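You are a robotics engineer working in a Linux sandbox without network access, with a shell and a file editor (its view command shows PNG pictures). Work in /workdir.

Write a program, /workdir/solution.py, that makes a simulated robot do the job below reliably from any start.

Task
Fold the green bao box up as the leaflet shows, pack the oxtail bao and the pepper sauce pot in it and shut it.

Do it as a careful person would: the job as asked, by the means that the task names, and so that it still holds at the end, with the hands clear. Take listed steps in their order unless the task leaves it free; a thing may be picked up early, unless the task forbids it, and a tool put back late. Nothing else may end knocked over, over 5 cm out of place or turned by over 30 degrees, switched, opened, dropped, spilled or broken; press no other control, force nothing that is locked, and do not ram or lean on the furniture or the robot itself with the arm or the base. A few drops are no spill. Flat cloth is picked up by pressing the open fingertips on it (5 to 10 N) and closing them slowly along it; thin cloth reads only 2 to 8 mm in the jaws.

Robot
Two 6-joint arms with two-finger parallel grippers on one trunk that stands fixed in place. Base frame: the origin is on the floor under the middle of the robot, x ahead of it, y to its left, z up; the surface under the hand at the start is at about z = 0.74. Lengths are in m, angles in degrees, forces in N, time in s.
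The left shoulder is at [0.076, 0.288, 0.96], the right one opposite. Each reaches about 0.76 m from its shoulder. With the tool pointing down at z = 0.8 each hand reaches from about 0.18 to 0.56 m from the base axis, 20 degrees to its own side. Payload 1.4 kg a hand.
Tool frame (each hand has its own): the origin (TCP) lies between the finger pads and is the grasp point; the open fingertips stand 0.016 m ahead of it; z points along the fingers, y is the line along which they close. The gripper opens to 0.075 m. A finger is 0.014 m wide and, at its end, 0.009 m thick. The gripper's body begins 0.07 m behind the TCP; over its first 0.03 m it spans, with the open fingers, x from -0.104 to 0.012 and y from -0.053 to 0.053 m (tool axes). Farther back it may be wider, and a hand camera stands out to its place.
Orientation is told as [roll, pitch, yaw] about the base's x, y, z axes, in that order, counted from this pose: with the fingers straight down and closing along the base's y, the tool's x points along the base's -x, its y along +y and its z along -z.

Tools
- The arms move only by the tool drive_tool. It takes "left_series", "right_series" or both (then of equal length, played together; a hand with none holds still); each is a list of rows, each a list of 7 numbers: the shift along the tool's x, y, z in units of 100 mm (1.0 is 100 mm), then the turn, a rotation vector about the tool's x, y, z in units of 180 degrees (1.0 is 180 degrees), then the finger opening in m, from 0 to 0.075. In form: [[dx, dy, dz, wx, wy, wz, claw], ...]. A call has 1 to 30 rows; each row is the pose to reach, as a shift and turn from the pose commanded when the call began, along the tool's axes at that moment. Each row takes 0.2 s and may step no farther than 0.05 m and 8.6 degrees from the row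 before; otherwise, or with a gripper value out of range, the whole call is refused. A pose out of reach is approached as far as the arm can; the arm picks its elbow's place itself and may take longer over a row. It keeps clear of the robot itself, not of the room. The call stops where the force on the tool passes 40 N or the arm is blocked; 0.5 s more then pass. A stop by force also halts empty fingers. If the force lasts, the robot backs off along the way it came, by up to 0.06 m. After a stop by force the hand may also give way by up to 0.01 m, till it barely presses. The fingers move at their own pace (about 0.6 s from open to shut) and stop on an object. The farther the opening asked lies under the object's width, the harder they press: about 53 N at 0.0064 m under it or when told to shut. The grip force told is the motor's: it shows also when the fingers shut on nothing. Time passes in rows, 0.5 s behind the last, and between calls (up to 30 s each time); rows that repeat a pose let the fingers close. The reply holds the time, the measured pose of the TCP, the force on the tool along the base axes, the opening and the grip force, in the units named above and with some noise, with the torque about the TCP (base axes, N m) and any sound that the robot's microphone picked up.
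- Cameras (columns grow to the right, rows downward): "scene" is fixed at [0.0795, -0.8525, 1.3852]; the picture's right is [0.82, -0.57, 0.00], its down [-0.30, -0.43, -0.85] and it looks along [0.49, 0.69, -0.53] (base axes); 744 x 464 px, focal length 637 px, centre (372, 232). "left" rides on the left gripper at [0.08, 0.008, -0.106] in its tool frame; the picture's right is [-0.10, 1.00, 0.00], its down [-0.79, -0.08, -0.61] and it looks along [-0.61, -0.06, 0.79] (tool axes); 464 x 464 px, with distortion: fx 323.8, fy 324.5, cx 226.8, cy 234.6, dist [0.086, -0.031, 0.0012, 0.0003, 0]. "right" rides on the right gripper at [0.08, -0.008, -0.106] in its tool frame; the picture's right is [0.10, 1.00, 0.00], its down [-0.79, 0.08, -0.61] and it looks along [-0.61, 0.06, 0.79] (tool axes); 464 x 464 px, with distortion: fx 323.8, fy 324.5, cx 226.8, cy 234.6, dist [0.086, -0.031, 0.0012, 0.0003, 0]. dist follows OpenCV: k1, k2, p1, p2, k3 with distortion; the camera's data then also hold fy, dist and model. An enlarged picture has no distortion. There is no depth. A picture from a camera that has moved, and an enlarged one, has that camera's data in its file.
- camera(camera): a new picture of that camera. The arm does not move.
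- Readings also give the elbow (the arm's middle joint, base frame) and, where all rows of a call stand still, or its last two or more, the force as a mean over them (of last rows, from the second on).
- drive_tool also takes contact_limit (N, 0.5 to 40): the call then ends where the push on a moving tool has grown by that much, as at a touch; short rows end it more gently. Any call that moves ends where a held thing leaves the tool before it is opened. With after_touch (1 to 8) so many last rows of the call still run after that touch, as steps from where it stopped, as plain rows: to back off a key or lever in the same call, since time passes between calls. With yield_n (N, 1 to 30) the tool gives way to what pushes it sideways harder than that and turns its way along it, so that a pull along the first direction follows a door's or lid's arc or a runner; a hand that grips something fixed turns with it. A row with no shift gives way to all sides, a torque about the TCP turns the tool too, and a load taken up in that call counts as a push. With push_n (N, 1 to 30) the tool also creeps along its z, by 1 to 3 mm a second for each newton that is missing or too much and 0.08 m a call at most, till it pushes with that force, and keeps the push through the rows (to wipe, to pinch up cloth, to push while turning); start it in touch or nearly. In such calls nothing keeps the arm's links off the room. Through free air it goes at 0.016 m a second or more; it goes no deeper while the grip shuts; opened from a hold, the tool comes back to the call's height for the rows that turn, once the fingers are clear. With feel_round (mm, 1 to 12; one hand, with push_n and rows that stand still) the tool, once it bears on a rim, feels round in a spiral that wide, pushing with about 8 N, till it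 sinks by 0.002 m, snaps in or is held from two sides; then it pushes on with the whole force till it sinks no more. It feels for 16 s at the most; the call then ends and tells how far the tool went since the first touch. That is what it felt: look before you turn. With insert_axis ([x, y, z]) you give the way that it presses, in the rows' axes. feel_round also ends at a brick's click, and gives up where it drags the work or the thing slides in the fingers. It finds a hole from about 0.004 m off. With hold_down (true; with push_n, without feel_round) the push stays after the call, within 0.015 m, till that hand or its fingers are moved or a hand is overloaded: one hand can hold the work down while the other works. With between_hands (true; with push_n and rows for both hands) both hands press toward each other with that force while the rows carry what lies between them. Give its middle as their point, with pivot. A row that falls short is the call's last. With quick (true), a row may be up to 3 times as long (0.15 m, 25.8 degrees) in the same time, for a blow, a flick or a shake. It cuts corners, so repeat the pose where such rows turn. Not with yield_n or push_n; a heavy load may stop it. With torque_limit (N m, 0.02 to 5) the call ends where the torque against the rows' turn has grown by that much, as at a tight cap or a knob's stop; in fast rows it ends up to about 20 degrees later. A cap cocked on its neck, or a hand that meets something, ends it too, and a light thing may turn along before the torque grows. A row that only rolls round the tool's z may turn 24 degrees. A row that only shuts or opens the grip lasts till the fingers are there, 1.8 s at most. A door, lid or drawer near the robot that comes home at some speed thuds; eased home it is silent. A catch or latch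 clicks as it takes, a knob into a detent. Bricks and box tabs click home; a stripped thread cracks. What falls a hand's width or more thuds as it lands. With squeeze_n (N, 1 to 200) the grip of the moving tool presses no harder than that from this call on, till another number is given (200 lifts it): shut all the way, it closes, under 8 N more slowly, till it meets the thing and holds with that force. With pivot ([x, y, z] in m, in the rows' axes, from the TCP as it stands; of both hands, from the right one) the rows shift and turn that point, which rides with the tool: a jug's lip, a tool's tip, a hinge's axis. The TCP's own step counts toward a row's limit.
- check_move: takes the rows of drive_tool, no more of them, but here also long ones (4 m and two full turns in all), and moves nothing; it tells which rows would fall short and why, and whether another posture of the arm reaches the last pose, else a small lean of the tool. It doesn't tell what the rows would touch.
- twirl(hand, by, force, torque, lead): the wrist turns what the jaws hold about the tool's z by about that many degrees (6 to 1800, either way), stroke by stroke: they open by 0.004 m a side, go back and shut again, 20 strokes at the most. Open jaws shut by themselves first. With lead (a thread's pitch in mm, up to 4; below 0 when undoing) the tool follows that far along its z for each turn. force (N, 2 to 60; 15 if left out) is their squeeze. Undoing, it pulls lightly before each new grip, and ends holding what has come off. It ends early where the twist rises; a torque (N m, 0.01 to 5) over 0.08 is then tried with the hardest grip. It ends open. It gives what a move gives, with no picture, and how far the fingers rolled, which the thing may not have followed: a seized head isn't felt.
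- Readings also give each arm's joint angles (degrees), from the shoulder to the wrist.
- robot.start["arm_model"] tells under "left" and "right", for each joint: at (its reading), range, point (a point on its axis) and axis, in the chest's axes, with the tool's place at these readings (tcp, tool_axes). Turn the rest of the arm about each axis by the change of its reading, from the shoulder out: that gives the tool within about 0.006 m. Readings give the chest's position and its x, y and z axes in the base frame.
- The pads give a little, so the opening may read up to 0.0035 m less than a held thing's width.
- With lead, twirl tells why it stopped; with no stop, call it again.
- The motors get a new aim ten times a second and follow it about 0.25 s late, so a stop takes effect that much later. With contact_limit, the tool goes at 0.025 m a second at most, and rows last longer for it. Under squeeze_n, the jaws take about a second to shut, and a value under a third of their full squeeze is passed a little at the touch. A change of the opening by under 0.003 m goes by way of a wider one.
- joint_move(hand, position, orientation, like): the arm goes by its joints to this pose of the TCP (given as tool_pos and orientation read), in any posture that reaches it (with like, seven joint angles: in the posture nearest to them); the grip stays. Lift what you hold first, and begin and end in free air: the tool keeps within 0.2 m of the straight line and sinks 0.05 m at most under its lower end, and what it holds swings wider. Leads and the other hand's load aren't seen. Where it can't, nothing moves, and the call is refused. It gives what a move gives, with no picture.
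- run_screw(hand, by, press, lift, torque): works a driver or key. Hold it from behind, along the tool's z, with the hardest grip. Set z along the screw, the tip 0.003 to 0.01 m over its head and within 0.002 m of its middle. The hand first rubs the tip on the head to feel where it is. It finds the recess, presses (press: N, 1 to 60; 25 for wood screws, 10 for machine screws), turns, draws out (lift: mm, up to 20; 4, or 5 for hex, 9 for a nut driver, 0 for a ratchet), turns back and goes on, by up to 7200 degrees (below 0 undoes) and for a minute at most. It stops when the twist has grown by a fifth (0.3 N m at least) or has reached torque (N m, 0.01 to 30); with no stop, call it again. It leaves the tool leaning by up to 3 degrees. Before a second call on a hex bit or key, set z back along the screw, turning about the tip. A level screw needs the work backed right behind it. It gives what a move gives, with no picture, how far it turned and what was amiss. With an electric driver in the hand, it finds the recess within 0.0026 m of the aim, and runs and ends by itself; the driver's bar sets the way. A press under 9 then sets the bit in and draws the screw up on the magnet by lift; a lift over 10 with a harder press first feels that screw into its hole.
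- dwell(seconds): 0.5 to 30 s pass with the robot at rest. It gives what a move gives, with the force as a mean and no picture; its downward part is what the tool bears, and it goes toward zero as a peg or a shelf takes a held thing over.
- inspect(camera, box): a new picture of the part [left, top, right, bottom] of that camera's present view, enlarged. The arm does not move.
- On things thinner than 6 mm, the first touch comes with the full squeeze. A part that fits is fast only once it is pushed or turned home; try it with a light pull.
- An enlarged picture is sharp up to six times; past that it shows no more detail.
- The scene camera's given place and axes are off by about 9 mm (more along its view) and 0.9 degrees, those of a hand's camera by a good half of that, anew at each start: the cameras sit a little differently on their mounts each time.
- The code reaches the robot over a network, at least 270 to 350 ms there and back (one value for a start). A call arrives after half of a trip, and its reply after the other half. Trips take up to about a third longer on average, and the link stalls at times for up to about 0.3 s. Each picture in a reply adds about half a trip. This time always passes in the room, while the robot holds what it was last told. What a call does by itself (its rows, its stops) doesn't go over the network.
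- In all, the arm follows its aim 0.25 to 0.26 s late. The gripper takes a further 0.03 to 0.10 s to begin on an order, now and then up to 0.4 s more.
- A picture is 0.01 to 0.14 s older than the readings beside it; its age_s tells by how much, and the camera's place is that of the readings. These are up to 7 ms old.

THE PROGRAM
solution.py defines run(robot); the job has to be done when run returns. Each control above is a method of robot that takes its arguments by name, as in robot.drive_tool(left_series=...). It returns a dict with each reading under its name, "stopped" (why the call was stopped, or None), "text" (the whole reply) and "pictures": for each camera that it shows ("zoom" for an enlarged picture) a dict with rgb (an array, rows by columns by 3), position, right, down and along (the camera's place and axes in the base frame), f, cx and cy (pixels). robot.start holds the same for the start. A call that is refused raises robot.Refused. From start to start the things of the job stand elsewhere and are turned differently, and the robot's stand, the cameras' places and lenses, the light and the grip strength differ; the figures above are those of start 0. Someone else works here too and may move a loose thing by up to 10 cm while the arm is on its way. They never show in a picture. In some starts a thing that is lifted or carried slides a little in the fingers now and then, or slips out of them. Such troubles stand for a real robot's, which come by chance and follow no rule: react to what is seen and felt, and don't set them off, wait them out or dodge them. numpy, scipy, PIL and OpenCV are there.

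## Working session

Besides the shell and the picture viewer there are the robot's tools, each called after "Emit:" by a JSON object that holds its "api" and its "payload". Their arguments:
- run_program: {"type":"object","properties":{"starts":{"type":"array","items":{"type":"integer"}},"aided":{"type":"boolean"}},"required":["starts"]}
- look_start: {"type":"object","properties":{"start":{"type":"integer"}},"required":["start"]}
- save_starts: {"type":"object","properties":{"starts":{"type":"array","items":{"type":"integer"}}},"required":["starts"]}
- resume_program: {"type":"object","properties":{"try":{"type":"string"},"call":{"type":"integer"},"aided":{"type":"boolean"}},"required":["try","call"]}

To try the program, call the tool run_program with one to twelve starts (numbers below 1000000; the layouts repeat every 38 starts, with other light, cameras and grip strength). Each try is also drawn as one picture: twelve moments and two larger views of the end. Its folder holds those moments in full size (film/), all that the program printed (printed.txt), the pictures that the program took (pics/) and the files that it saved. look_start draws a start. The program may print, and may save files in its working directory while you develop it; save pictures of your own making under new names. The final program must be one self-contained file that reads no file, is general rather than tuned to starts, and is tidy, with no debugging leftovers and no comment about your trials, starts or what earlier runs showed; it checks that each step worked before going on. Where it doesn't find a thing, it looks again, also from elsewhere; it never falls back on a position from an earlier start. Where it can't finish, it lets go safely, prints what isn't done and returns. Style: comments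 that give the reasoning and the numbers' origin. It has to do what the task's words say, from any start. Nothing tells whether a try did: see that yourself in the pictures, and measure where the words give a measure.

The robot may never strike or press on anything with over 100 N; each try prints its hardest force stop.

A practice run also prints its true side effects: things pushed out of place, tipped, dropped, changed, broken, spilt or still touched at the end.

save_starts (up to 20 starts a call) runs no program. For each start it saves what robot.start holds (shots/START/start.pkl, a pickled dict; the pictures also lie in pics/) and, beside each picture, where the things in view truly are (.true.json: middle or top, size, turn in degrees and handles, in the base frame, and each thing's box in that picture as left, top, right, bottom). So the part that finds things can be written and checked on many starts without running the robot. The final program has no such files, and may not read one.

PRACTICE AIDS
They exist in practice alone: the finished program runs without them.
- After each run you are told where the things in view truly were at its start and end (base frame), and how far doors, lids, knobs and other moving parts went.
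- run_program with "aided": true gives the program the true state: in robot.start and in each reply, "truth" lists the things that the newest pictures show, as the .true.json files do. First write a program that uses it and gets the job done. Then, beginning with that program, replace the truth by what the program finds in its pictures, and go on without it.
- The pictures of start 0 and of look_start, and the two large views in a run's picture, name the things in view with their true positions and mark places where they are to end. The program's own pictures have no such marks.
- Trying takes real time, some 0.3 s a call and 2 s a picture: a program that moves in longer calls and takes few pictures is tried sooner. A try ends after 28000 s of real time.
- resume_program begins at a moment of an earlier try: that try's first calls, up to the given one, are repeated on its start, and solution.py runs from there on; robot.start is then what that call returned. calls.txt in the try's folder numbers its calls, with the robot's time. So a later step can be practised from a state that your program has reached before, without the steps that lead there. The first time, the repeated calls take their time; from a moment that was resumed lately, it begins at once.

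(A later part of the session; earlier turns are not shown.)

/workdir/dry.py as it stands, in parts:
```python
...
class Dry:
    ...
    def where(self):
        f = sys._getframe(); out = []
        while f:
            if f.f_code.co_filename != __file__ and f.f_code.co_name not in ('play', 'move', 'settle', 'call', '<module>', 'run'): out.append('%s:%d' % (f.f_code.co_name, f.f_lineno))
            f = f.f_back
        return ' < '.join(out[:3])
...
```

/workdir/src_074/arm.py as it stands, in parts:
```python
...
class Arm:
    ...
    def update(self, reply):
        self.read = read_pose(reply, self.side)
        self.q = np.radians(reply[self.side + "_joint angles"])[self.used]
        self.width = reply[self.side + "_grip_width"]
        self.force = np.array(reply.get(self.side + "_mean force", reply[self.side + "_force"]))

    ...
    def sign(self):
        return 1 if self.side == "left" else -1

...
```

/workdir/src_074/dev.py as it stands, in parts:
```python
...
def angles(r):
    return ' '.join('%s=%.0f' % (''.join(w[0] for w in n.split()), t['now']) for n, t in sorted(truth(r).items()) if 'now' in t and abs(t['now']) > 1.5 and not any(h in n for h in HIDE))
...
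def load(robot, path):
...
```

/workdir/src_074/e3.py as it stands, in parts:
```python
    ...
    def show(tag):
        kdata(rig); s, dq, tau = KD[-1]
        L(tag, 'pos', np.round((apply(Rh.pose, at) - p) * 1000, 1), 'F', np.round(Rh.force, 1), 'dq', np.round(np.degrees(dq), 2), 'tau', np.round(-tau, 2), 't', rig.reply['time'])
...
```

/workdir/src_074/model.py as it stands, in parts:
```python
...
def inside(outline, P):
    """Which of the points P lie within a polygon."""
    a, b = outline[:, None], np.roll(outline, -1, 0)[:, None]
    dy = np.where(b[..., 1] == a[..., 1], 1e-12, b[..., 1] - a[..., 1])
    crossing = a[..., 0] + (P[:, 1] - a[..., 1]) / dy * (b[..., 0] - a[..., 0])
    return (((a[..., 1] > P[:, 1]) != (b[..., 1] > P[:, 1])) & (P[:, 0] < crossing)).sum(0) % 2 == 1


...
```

View /workdir/v/a.png

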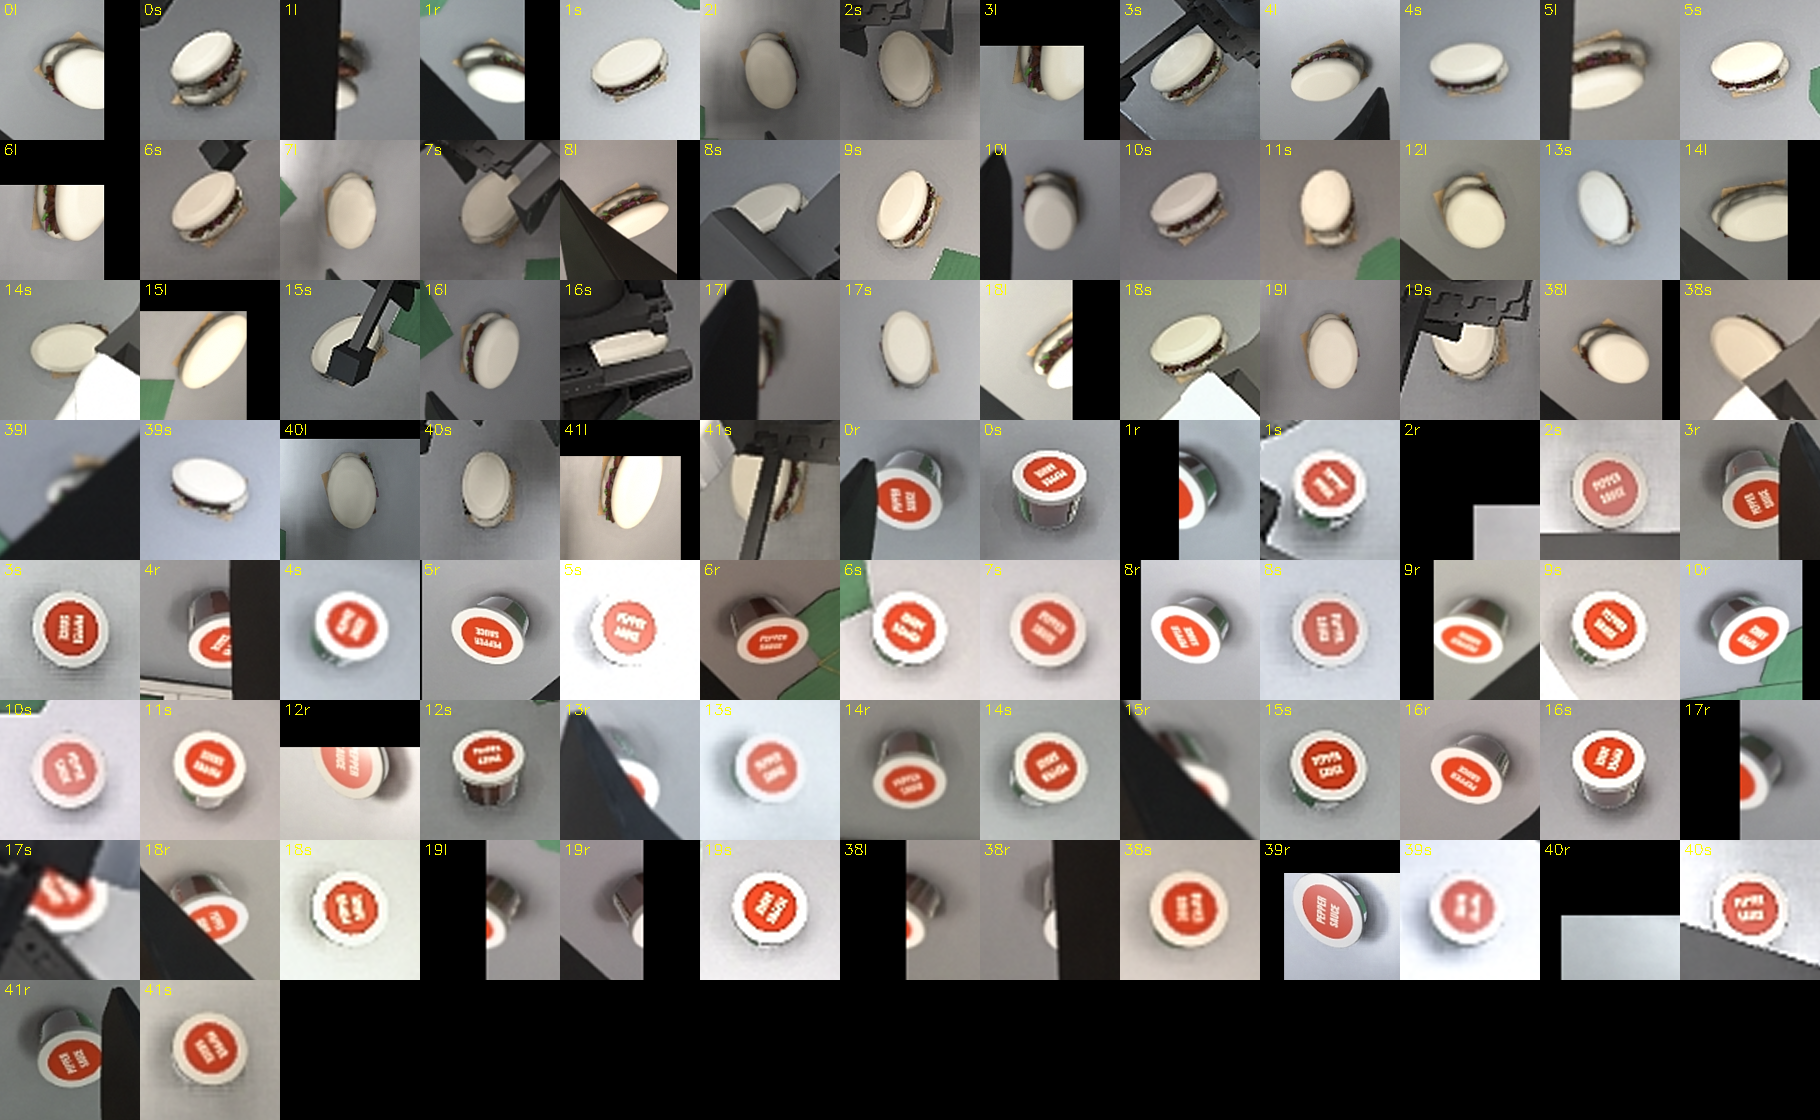

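```bash
mkdir -p /workdir/new && cd /workdir/new && cat > a_base.py <<'E'
"""Fold the bao box as its leaflet shows, pack the bao and the sauce pot, and shut the lid.

The card springs back to about 0.55 of the angle that it was folded to, so every crease is folded
far past the right angle. The arms read their own place only to some degrees, so they are first
calibrated on the flat blank. After each step a model of the blank is fitted to the pictures, and
the step is repeated where the fit shows that it did not take.
"""
import cv2
import numpy as np
from scipy.optimize import least_squares
from scipy.spatial.transform import Rotation

TABLE = 0.74
UP = np.array([0, 0, 1.0])
DOWN = np.diag([-1.0, 1.0, -1.0])       # a tool's axes at orientation [0, 0, 0]


class Failure(Exception):
    """A step could not be done; the text says why."""


# ---------------------------------------------------------------- poses (4 x 4, m and degrees)

def rot(vec):
    """Rotation matrix of a rotation vector in radians."""
    return cv2.Rodrigues(np.asarray(vec, float).reshape(3, 1))[0]


def rotvec(R):
    return Rotation.from_matrix(R).as_rotvec()


def rx(deg):
    return rot([np.radians(deg), 0, 0])


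def ry(deg):
    return rot([0, np.radians(deg), 0])


def rz(deg):
    return rot([0, 0, np.radians(deg)])


def pose(R=None, p=(0, 0, 0)):
    T = np.eye(4)
    if R is not None:
        T[:3, :3] = R
    T[:3, 3] = p
    return T


def inv(T):
    return pose(T[:3, :3].T, -T[:3, :3].T @ T[:3, 3])


def apply(T, P):
    return np.asarray(P, float) @ T[:3, :3].T + T[:3, 3]


def about(point, vec):
    """The motion that turns by a rotation vector about an axis through a point."""
    R = rot(vec)
    return pose(R, np.asarray(point) - R @ point)


def blend(A, B, share):
    R = rot(share * rotvec(B[:3, :3] @ A[:3, :3].T)) @ A[:3, :3]
    return pose(R, (1 - share) * A[:3, 3] + share * B[:3, 3])


def gap(A, B):
    """Distance and angle between two poses."""
    return (np.linalg.norm(A[:3, 3] - B[:3, 3]),
            np.degrees(np.linalg.norm(rotvec(A[:3, :3] @ B[:3, :3].T))))


def heading(T):
    return np.degrees(np.arctan2(T[1, 0], T[0, 0]))


def unit(v):
    v = np.asarray(v, float)
    return v / np.linalg.norm(v)


def corners(xs, ys, zs):
    return np.array([[x, y, z] for x in xs for y in ys for z in zs], float)


def steps(a, b, size=9):
    return np.linspace(a, b, int(np.ceil(abs(b - a) / size)) + 1)


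def keyed(keys, x):
    """The row of a table that belongs to x, by its first column."""
    keys = np.array(keys, float)
    return [np.interp(x, keys[:, 0], column) for column in keys[:, 1:].T]
E
cat > b_model.py <<'E'
# ---------------------------------------------------------------- the blank
# The box's frame: origin in the middle of the floor, x toward the lid, y to the left, z up from the
# card's mid-plane. The sizes (mm) were measured on a rectified picture of the flat blank.

CARD = 0.0016
SIDES = ("left", "right")


def blank_panels():
    """name -> (parent, a point of its crease, the axis that folds it up, its outline)."""
    def whole(half):
        return half + [(x, -y) for x, y in reversed(half)]

    notch = [(-111.3, 0.1), (-112.8, 5.5), (-116.8, 9.5), (-122.3, 11)]
    tuck = [(232.4, 78.2), (271.8, 78.2), (280.2, 76.6), (287.3, 71.8), (292.1, 64.7), (293.8, 56.3)]
    ear = [(58.5, 88.6), (58.5, 136), (62.5, 139.8), (105.3, 139.8), (119.3, 115), (121, 88.6)]
    wing = [(125, 82.5), (126.2, 91.5), (129.8, 101.5), (136.2, 111.3), (145.2, 121), (156.8, 130.9),
            (170.5, 140.8), (206.3, 140.8), (227.5, 82.5)]
    outer = [(-56.6, 90.7), (-56.6, 157.7), (56.6, 157.7), (56.6, 90.7)]
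    top = [(-53.5, 157.7), (-53.4, 162.5), (53.4, 162.5), (53.5, 157.7)]
    inner = [(-53.4, 162.5), (-50.6, 227.4), (50.6, 227.4), (53.4, 162.5)]
    panels = {"floor": (None, (0, 0), (0, 1), whole([(-56, 90.7), (56, 90.7)])),
              "front": ("floor", (-56, 0), (0, 1), whole(notch + [(-122.3, 88.6), (-56, 88.6)])),
              "back": ("floor", (56, 0), (0, -1), whole([(56, 88.6), (122.9, 88.6)])),
              "lid": ("back", (122.9, 0), (0, -1), whole([(122.9, 82.5), (232.4, 82.5)])),
              "tuck": ("lid", (232.4, 0), (0, -1), whole(tuck))}
    for side, s in zip(SIDES, (1, -1)):
        for name, parent, outline in (
                ("front ear", "front", [(-x, y) for x, y in ear]), ("back ear", "back", ear),
                ("outer", "floor", outer), ("top", side + " outer", top), ("inner", side + " top", inner),
                ("wing", "lid", wing)):
            panels[side + " " + name] = (
                parent, (0, s * outline[0][1]), (s, 0), [(x, s * y) for x, y in outline])
    return {name: (parent, np.r_[point, 0] / 1000, np.r_[axis, 0.0],
                   np.c_[outline, np.zeros(len(outline))] / 1000)
            for name, (parent, point, axis, outline) in panels.items()}


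PANELS = blank_panels()
NAMES = list(PANELS)
CREASES = NAMES[1:]          # a crease is named after the panel that it carries


def panel_frames(folds):
    """Where each panel's flat coordinates go, in the box's frame, at these crease angles."""
    frames = {}
    for name, (parent, point, axis, _) in PANELS.items():
        frames[name] = np.eye(4) if parent is None else (
            frames[parent] @ about(point, axis * np.radians(folds.get(name, 0.0))))
    return frames


def lying(x, y, turn):
    """The pose of a box whose floor lies on the table."""
    return pose(rz(turn), (x, y, TABLE + CARD / 2))


def blank_raster():
    """The flat blank in cells of 1 mm about the floor's middle: each cell's panel, or -1."""
    raster = np.full((641, 641), -1, np.int16)
    for number, name in enumerate(NAMES):
        cells = np.round((PANELS[name][3][:, 1::-1] * 1000 + 320) * 16).astype(np.int32)
        cv2.fillPoly(raster, [cells], number, shift=4)
    return raster


RASTER = blank_raster()


def panel_at(P):
    cells = np.clip(np.nan_to_num(P[..., :2]) * 1000 + 320.5, 0, 640).astype(int)
    return RASTER[cells[..., 0], cells[..., 1]]


class Rims:
    """Points about 4 mm apart along the panels' edges, flat; a crease counts once."""

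    def __init__(self):
        panel, point, along = [], [], []
        for number, name in enumerate(NAMES):
            outline = PANELS[name][3]
            if cv2.contourArea(outline[:, :2].astype(np.float32), True) < 0:
                outline = outline[::-1]
            for a, b in zip(outline, np.roll(outline, -1, 0)):
                count = max(1, round(np.linalg.norm(b - a) / 0.004))
                panel += [number] * count
                point += [a + (b - a) * (k + 0.5) / count for k in range(count)]
                along += [(b - a) / count] * count
        panel, point, along = np.array(panel), np.array(point), np.array(along)
        out = np.cross(along, UP) / np.linalg.norm(along, axis=1)[:, None]
        beyond = panel_at(point + 0.002 * out)
        parent = np.array([NAMES.index(PANELS[name][0] or name) for name in NAMES])
        keep = (beyond != parent[panel]) & (beyond != panel)
        self.panel, self.point, self.along, self.out = panel[keep], point[keep], along[keep], out[keep]
        self.crease = np.where((beyond > 0) & (parent[beyond] == panel), beyond, 0)[keep]
        self.outline = panel_at(self.point + 0.005 * self.out) < 0


RIMS = Rims()
E
cat > c_view.py <<'E'
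# ---------------------------------------------------------------- pictures

def grown(mask, pixels):
    return cv2.dilate(mask.astype(np.uint8), np.ones((2 * pixels + 1,) * 2, np.uint8)) > 0


def sample(image, uv, outside=0.0):
    uv = np.asarray(uv, np.float32)
    return cv2.remap(image.astype(np.float32, copy=False), uv[..., 0], uv[..., 1], cv2.INTER_LINEAR,
                     borderMode=cv2.BORDER_CONSTANT, borderValue=(outside,) * 3)


def told_camera(picture):
    axes = np.array([picture[key] for key in ("right", "down", "along")]).T
    return pose(Rotation.from_matrix(axes).as_matrix(), picture["position"])


class View:
    """A picture freed of lens distortion, its camera's true pose, and what the robot hides in it."""

    def __init__(self, picture, camera, hulls=(), play=0.005):
        self.camera = camera
        self.play = play             # by how many radians the camera may look past its pose
        self.f = np.array([picture["f"], picture.get("fy", picture["f"])])
        self.centre = np.array([picture["cx"], picture["cy"]]) - 0.5      # pixel centres at whole numbers
        lens = np.array([[self.f[0], 0, self.centre[0]], [0, self.f[1], self.centre[1]], [0, 0, 1]])
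        distortion = np.array(picture.get("dist", np.zeros(5)), float)
        self.rgb = cv2.undistort(picture["rgb"].astype(np.float32), lens, distortion)
        self.light = self.rgb.mean(2)
        self.green = self.rgb[..., 1] - 0.5 * (self.rgb[..., 0] + self.rgb[..., 2])
        # Green lies 0.3 to 0.6 of the brightness over red and blue on the card, 0.06 at most on grey.
        red, green, blue = cv2.split(cv2.GaussianBlur(self.rgb, (0, 0), 0.8))
        self.card = (green - np.maximum(red, blue) > 0.09 * green + 2) & (self.light > 0)
        robot = np.zeros(self.light.shape, np.uint8)
        for hull in hulls:
            if apply(inv(camera), hull)[:, 2].min() > 0.02:
                cv2.fillConvexPoly(robot, cv2.convexHull(self.pixels(hull).astype(np.int32)), 1)
        border = cv2.undistort(np.ones_like(self.light), lens, distortion) < 0.99
        self.blocked = grown((grown(robot, 8) & ~self.card) | border, 2)

    def pixels(self, P, camera=None):
        """Where points of the base frame show."""
        Q = apply(inv(self.camera if camera is None else camera), P)
        return np.clip(Q[..., :2] / np.maximum(Q[..., 2:], 1e-3), -9, 9) * self.f + self.centre

    def from_above(self, image, height, low, high, cell):
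        """An image laid onto a level plane (rows along x, columns along y), and where it is known."""
        xs, ys = (np.arange(a, b, cell) for a, b in zip(low, high))
        uv = self.pixels(np.stack(np.meshgrid(xs, ys, [TABLE + height], indexing="ij"), -1)[:, :, 0])
        return sample(image, uv), sample(self.blocked, uv, 1.0) < 0.5


def find_blank(view, turns):
    """The pose of the flat blank that best covers the green in a view, and the share that agrees."""
    cell, low = 0.005, np.array([-0.15, -0.75])
    card, known = view.from_above(view.card, 0, low, (1.0, 0.85), cell)
    evidence = ((2 * card - 1) * known).astype(np.float32)
    grid = np.stack(np.meshgrid(*[np.arange(-64, 65) * cell] * 2, [0], indexing="ij"), -1)[:, :, 0]
    best = (-np.inf, None)
    for turn in turns:
        shape = panel_at(grid @ rz(turn)) >= 0
        template = (2.0 * shape - grown(shape, 5)).astype(np.float32)
        _, score, _, (column, row) = cv2.minMaxLoc(cv2.matchTemplate(evidence, template, cv2.TM_CCORR))
        if score > best[0] * np.abs(template).sum():
            best = score / np.abs(template).sum(), lying(*(low + (np.array([row, column]) + 64) * cell), turn)
    return best[1], best[0]


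def find_edges(view, uv, normals, reach, strength):
    """Search along normals for the strongest edge: its offset in pixels, and its strength."""
    offsets = np.arange(-reach - 1, reach + 1.01, 0.5)
    line = uv[:, None] + normals[:, None] * offsets[:, None]
    found = np.where(sample(view.blocked, line, 1.0) > 0, 0, strength(line))
    peak = np.argmax((found * (1 - 0.4 * (offsets / reach) ** 2))[:, 2:-2], 1) + 2
    near = peak[:, None] + np.arange(-2, 3)
    values = np.take_along_axis(found, near, 1)
    weights = np.maximum(values - 0.6 * values[:, 2:3], 0) + 1e-9
    return (weights * offsets[near]).sum(1) / weights.sum(1), values[:, 2]


def image_normals(uv, ahead):
    along = ahead - uv
    length = np.linalg.norm(along, axis=1) + 1e-9
    return along[:, ::-1] * [1, -1] / length[:, None], length


def fit_camera(view, box, reach=45):
    """Set a view's camera to the pose from which the flat blank's outline fits; gives the points that do."""
    points = apply(box, RIMS.point[RIMS.outline] + UP * CARD / 2)
    ahead, out = (points + 0.2 * v[RIMS.outline] @ box[:3, :3].T for v in (RIMS.along, 0.004 * RIMS.out))
    first, x = view.camera, np.zeros(6)
    for reach in [r for r in (45, 25, 12, 6, 3, 3) if r <= reach]:
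        uv = view.pixels(points)
        normals = image_normals(uv, view.pixels(ahead))[0]
        normals *= np.sign((normals * (view.pixels(out) - uv)).sum(1))[:, None]
        offset, step = find_edges(view, uv, normals, reach, lambda line: (
            sample(view.green, line - normals[:, None]) - sample(view.green, line + normals[:, None])))
        good = step > 8
        wanted = (uv * normals).sum(1) + offset

        def misses(x):
            shown = view.pixels(points, first @ pose(rot(x[3:]), x[:3]))
            return np.r_[((shown * normals).sum(1) - wanted)[good], x / spread * reach * 0.2]

        spread = np.array([0.01] * 3 + [0.06] * 3)
        fit = least_squares(misses, x, loss="cauchy", f_scale=max(0.5, reach / 6), x_scale=spread)
        x = fit.x
        view.camera = first @ pose(rot(x[3:]), x[:3])
    return int((np.abs(fit.fun[:-6]) < 1).sum())


class Item:
    """A thing to be packed, known by the oval at its top: its half axes and its height."""

    def __init__(self, name, side, half_axes, height, width, tint):
        self.name, self.side, self.half_axes, self.height = name, side, half_axes, height
        self.width, self.tint = width, np.array(tint, np.float32)
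        self.place = None


def find_item(view, item, low, high):
    """The item's pose, and how much of its oval shows an edge with the item's tint inside."""
    cell = 0.0015
    logs, known = view.from_above(np.log(view.rgb + 15), item.height, low, high, cell)
    tint = cv2.GaussianBlur(logs @ item.tint, (0, 0), 1.2)
    slope = np.dstack(np.gradient(tint))
    slope *= (~grown(~known, 3) / (np.linalg.norm(slope, axis=2) + 0.006))[..., None]
    slope = cv2.GaussianBlur(slope.astype(np.float32), (0, 0), 0.8)
    round_it = np.linspace(0, 2 * np.pi, 96, endpoint=False)
    circle = np.c_[np.cos(round_it), np.sin(round_it)]
    rim, inward = circle * item.half_axes / cell, -circle / item.half_axes
    inward /= np.linalg.norm(inward, axis=1)[:, None]
    best = (-1, None)
    for turn in np.arange(0, 180, 4 if item.half_axes[0] > item.half_axes[1] else 180):
        R = rz(turn)[:2, :2]
        kernel = np.zeros((61, 61, 2), np.float32)
        np.add.at(kernel, tuple(np.round(rim @ R.T + 30).astype(int).T), inward @ R.T / len(rim))
        score = sum(cv2.filter2D(slope[..., k], -1, kernel[..., k], borderType=cv2.BORDER_CONSTANT)
                    for k in range(2))
        _, top, _, (column, row) = cv2.minMaxLoc(score)
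        if top > best[0]:
            best = top, pose(rz(turn), np.r_[np.array(low) + np.array([row, column]) * cell, TABLE])
    return best[1], best[0]
E
cat > /workdir/lib.py <<'E'
import pickle, json, glob, numpy as np, cv2, time
np.set_printoptions(precision=3,suppress=True,linewidth=200)
def load_new(*names, **pre):
    g = dict(pre)
    for n in names:
        f = glob.glob(f'/workdir/new/{n}_*.py')[0]
        exec(compile(open(f).read(), f, 'exec'), g)
    return g
def shot(k): return pickle.load(open(f'/workdir/shots/{k}/start.pkl','rb'))
def shot_truth(k):
    out={}
    for cam in ('left','right','scene'):
        t=json.load(open(f'/workdir/shots/{k}/pics/000_{cam}.true.json')); t=t if isinstance(t,list) else t.get('things',t)
        out.update({th['name']:th for th in t})
    return out
def tile(ims,cols,name='/workdir/v/a.png'):
    ims=list(ims)+[np.zeros_like(ims[0])]*(-len(ims)%cols)
    cv2.imwrite(name,np.vstack([np.hstack(ims[i:i+cols]) for i in range(0,len(ims),cols)]))
E
cat > /tmp/t.py <<'E'
import sys; sys.path.insert(0,'/workdir')
from lib import *
globals().update(load_new('a','b','c'))
print(len(RIMS.point), RIMS.outline.sum(), np.bincount(RIMS.crease))
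for k in list(range(20))+[38,39,40,41]:
    s=shot(k); t=shot_truth(k); p=s['pictures']['scene']; v=View(p,told_camera(p))
    b=t['green bao box']; B=lying(*b['centre'][:2],b['yaw']+90); t0=time.time()
    box,sc=find_blank(v,range(-180,180,4)); t1=time.time()
    v.camera=B@inv(box)@v.camera; n=fit_camera(v,B,12)
    out=[k,np.round(gap(box,B),3),round(sc,2),n,round(t1-t0,2)]
    for name,it,lo,hi in (('oxtail bao',Item('','left',(0.036,0.022),0.036,0,(2,0.5,-2)),(0.15,0.05),(0.75,0.65)),('pepper sauce pot',Item('','',(0.018,0.018),0.033,0,(1,-0.5,-0.5)),(0.12,-0.55),(0.72,0))):
        P,sc=find_item(v,it,lo,hi)
        if name in t: out+=['|',np.round((P[:2,3]-t[name]['centre'][:2])*1000),round((heading(P)-t[name]['yaw']+90)%180-90),round(sc,2)]
    print(*out)
E
python3 /tmp/t.py
```

```text
998 439 [551  43  45  40  39  17  16  28  26  27  26  17  16  28  26  27  26]
0 [0.021 2.   ] 0.94 411 0.21 | [-7. -9.] -7 0.79 | [0. 2.] -3 0.97
1 [0.029 0.   ] 0.89 388 0.21 | [-2. -1.] 1 0.78 | [ 2. -2.] 15 0.95
2 [0.015 1.   ] 0.61 300 0.18 | [-2. -4.] 3 0.76 | [ 3. -1.] 67 0.94
3 [0.034 1.   ] 0.89 400 0.22 | [-0. -1.] 0 0.84 | [1. 1.] -35 0.97
4 [0.019 2.   ] 0.94 439 0.23 | [-1. -4.] 2 0.88 | [2. 1.] 19 0.96
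5 [0.011 0.   ] 0.72 378 0.23 | [-339.  206.] -34 0.58 | [-2.  1.] -78 0.94
6 [0.009 0.   ] 0.97 438 0.25 | [-1.  1.] -2 0.83 | [-1. -1.] 75 0.97
7 [0.022 0.   ] 0.97 436 0.26 | [-7. -4.] 22 0.79 | [-2.  1.] 87 0.96
8 [0.012 2.   ] 0.6 346 0.21 | [  9. -11.] -22 0.78 | [-4.  1.] -15 0.95
9 [0.007 1.   ] 0.89 358 0.24 | [  6. -10.] 73 0.57 | [3. 0.] -51 0.97
10 [0.029 0.   ] 0.93 436 0.31 | [-1. -2.] -3 0.85 | [ 1. -1.] -63 0.93
11 [0.022 1.   ] 0.92 433 0.25 | [-3. -6.] -7 0.82 | [-2. -0.] 56 0.97
12 [0.013 0.   ] 0.95 426 0.24 | [ 97. -52.] -43 0.67 | [0. 1.] 5 0.97
13 [0.014 1.   ] 0.93 439 0.25 | [ 0. -3.] 2 0.77 | [-3. -1.] 51 0.94
14 [0.021 0.   ] 0.66 352 0.26 | [-3.  3.] 7 0.8 | [2. 0.] 61 0.97
15 [0.016 0.   ] 0.9 387 0.23 | [1. 3.] 7 0.7 | [-3. -0.] 60 0.97
16 [0.021 0.   ] 0.93 393 0.2 | [ 4. -8.] -3 0.91 | [-1.  2.] -54 0.97
17 [0.024 0.   ] 0.92 390 0.23 | [ 1. -3.] 2 0.73 | [-5. -0.] 15 0.87
18 [0.019 0.   ] 0.83 357 0.19 | [ 4. -1.] 1 0.7 | [-2. -1.] -36 0.96
19 [0.012 2.   ] 0.93 439 0.25 | [-13. -27.] -85 0.62 | [-2. -1.] 24 0.97
38 [0.024 2.   ] 0.75 344 0.24 | [4. 3.] 21 0.77 | [ 2. -0.] -3 0.97
39 [0.005 0.   ] 0.9 422 0.24 | [-4. -2.] 5 0.85 | [ 2. -0.] 15 0.94
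40 [0.026 1.   ] 0.51 273 0.22 | [-3. -6.] 3 0.75 | [3. 1.] 67 0.96
41 [0.012 1.   ] 0.91 404 0.23 | [-11. -10.] 68 0.67 | [1. 1.] -35 0.97
```

```bash
cd /workdir && rm -f v/a.png; cat > /tmp/t.py <<'E'
import sys; sys.path.insert(0,'/workdir')
from lib import *
globals().update(load_new('a','b','c'))
V={}; ims=[]
for k in (0,1,2,3,4,5,6,9,10,11,13,17,39,40):
    s=shot(k); t=shot_truth(k); p=s['pictures']['scene']; v=View(p,told_camera(p))
    b=t['green bao box']; B=lying(*b['centre'][:2],b['yaw']+90)
    box,sc=find_blank(v,range(-180,180,4)); v.camera=B@inv(box)@v.camera; n=fit_camera(v,B,12)
    o=t['oxtail bao']; V[k]=(p,v.camera,o)
    g=np.stack(np.meshgrid(np.arange(-60,60,.5),np.arange(-60,60,.5),[37.],indexing='ij'),-1)[:,:,0]/1000
    im=sample(v.rgb,v.pixels(apply(pose(rz(o['yaw']),o['centre'][:2]+[TABLE]),g))).astype(np.uint8)[...,::-1].copy()
    c=im[110:130,110:130].mean((0,1)); e=np.median(np.r_[im[:5].reshape(-1,3),im[-5:].reshape(-1,3)],0); print(k,c[::-1],e[::-1],np.log((c+15)/(e+15))[::-1])
    cv2.ellipse(im,(120,120),(48,78),0,0,360,(0,0,255),1); cv2.putText(im,str(k),(3,14),0,.5,(0,255,255)); ims.append(im)
tile(ims,7); pickle.dump(V,open('/tmp/V.pkl','wb'))
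E
python3 /tmp/t.py
```

```text
0 [242.782 238.77  225.315] [118. 119. 120.] [0.662 0.639 0.577]
1 [239.365 236.865 223.762] [193. 197. 200.] [0.201 0.172 0.105]
2 [150.625 142.245 126.743] [95.5 93.5 92. ] [0.405 0.371 0.281]
3 [213.705 212.537 199.54 ] [48. 49. 49.] [1.289 1.268 1.21 ]
4 [229.065 225.952 211.593] [148. 153. 160.] [0.404 0.361 0.258]
5 [254.857 253.995 235.032] [175. 176. 179.] [0.351 0.342 0.254]
6 [224.377 207.96  186.298] [124. 120. 119.] [0.544 0.502 0.407]
9 [249.398 235.68  211.542] [164. 159. 154.] [0.39  0.365 0.293]
10 [195.29  182.143 170.882] [109. 106. 110.] [0.528 0.488 0.397]
11 [252.333 235.505 209.417] [126. 118. 113.] [0.64  0.633 0.561]
13 [225.78  228.48  224.795] [146.5 154.  163. ] [0.399 0.365 0.298]
17 [228.355 222.143 206.22 ] [159. 160. 161.] [0.335 0.304 0.229]
39 [251.205 250.375 247.012] [172.5 179.5 195. ] [0.35  0.311 0.221]
40 [185.833 178.257 164.317] [116. 117. 119.] [0.427 0.381 0.291]
```

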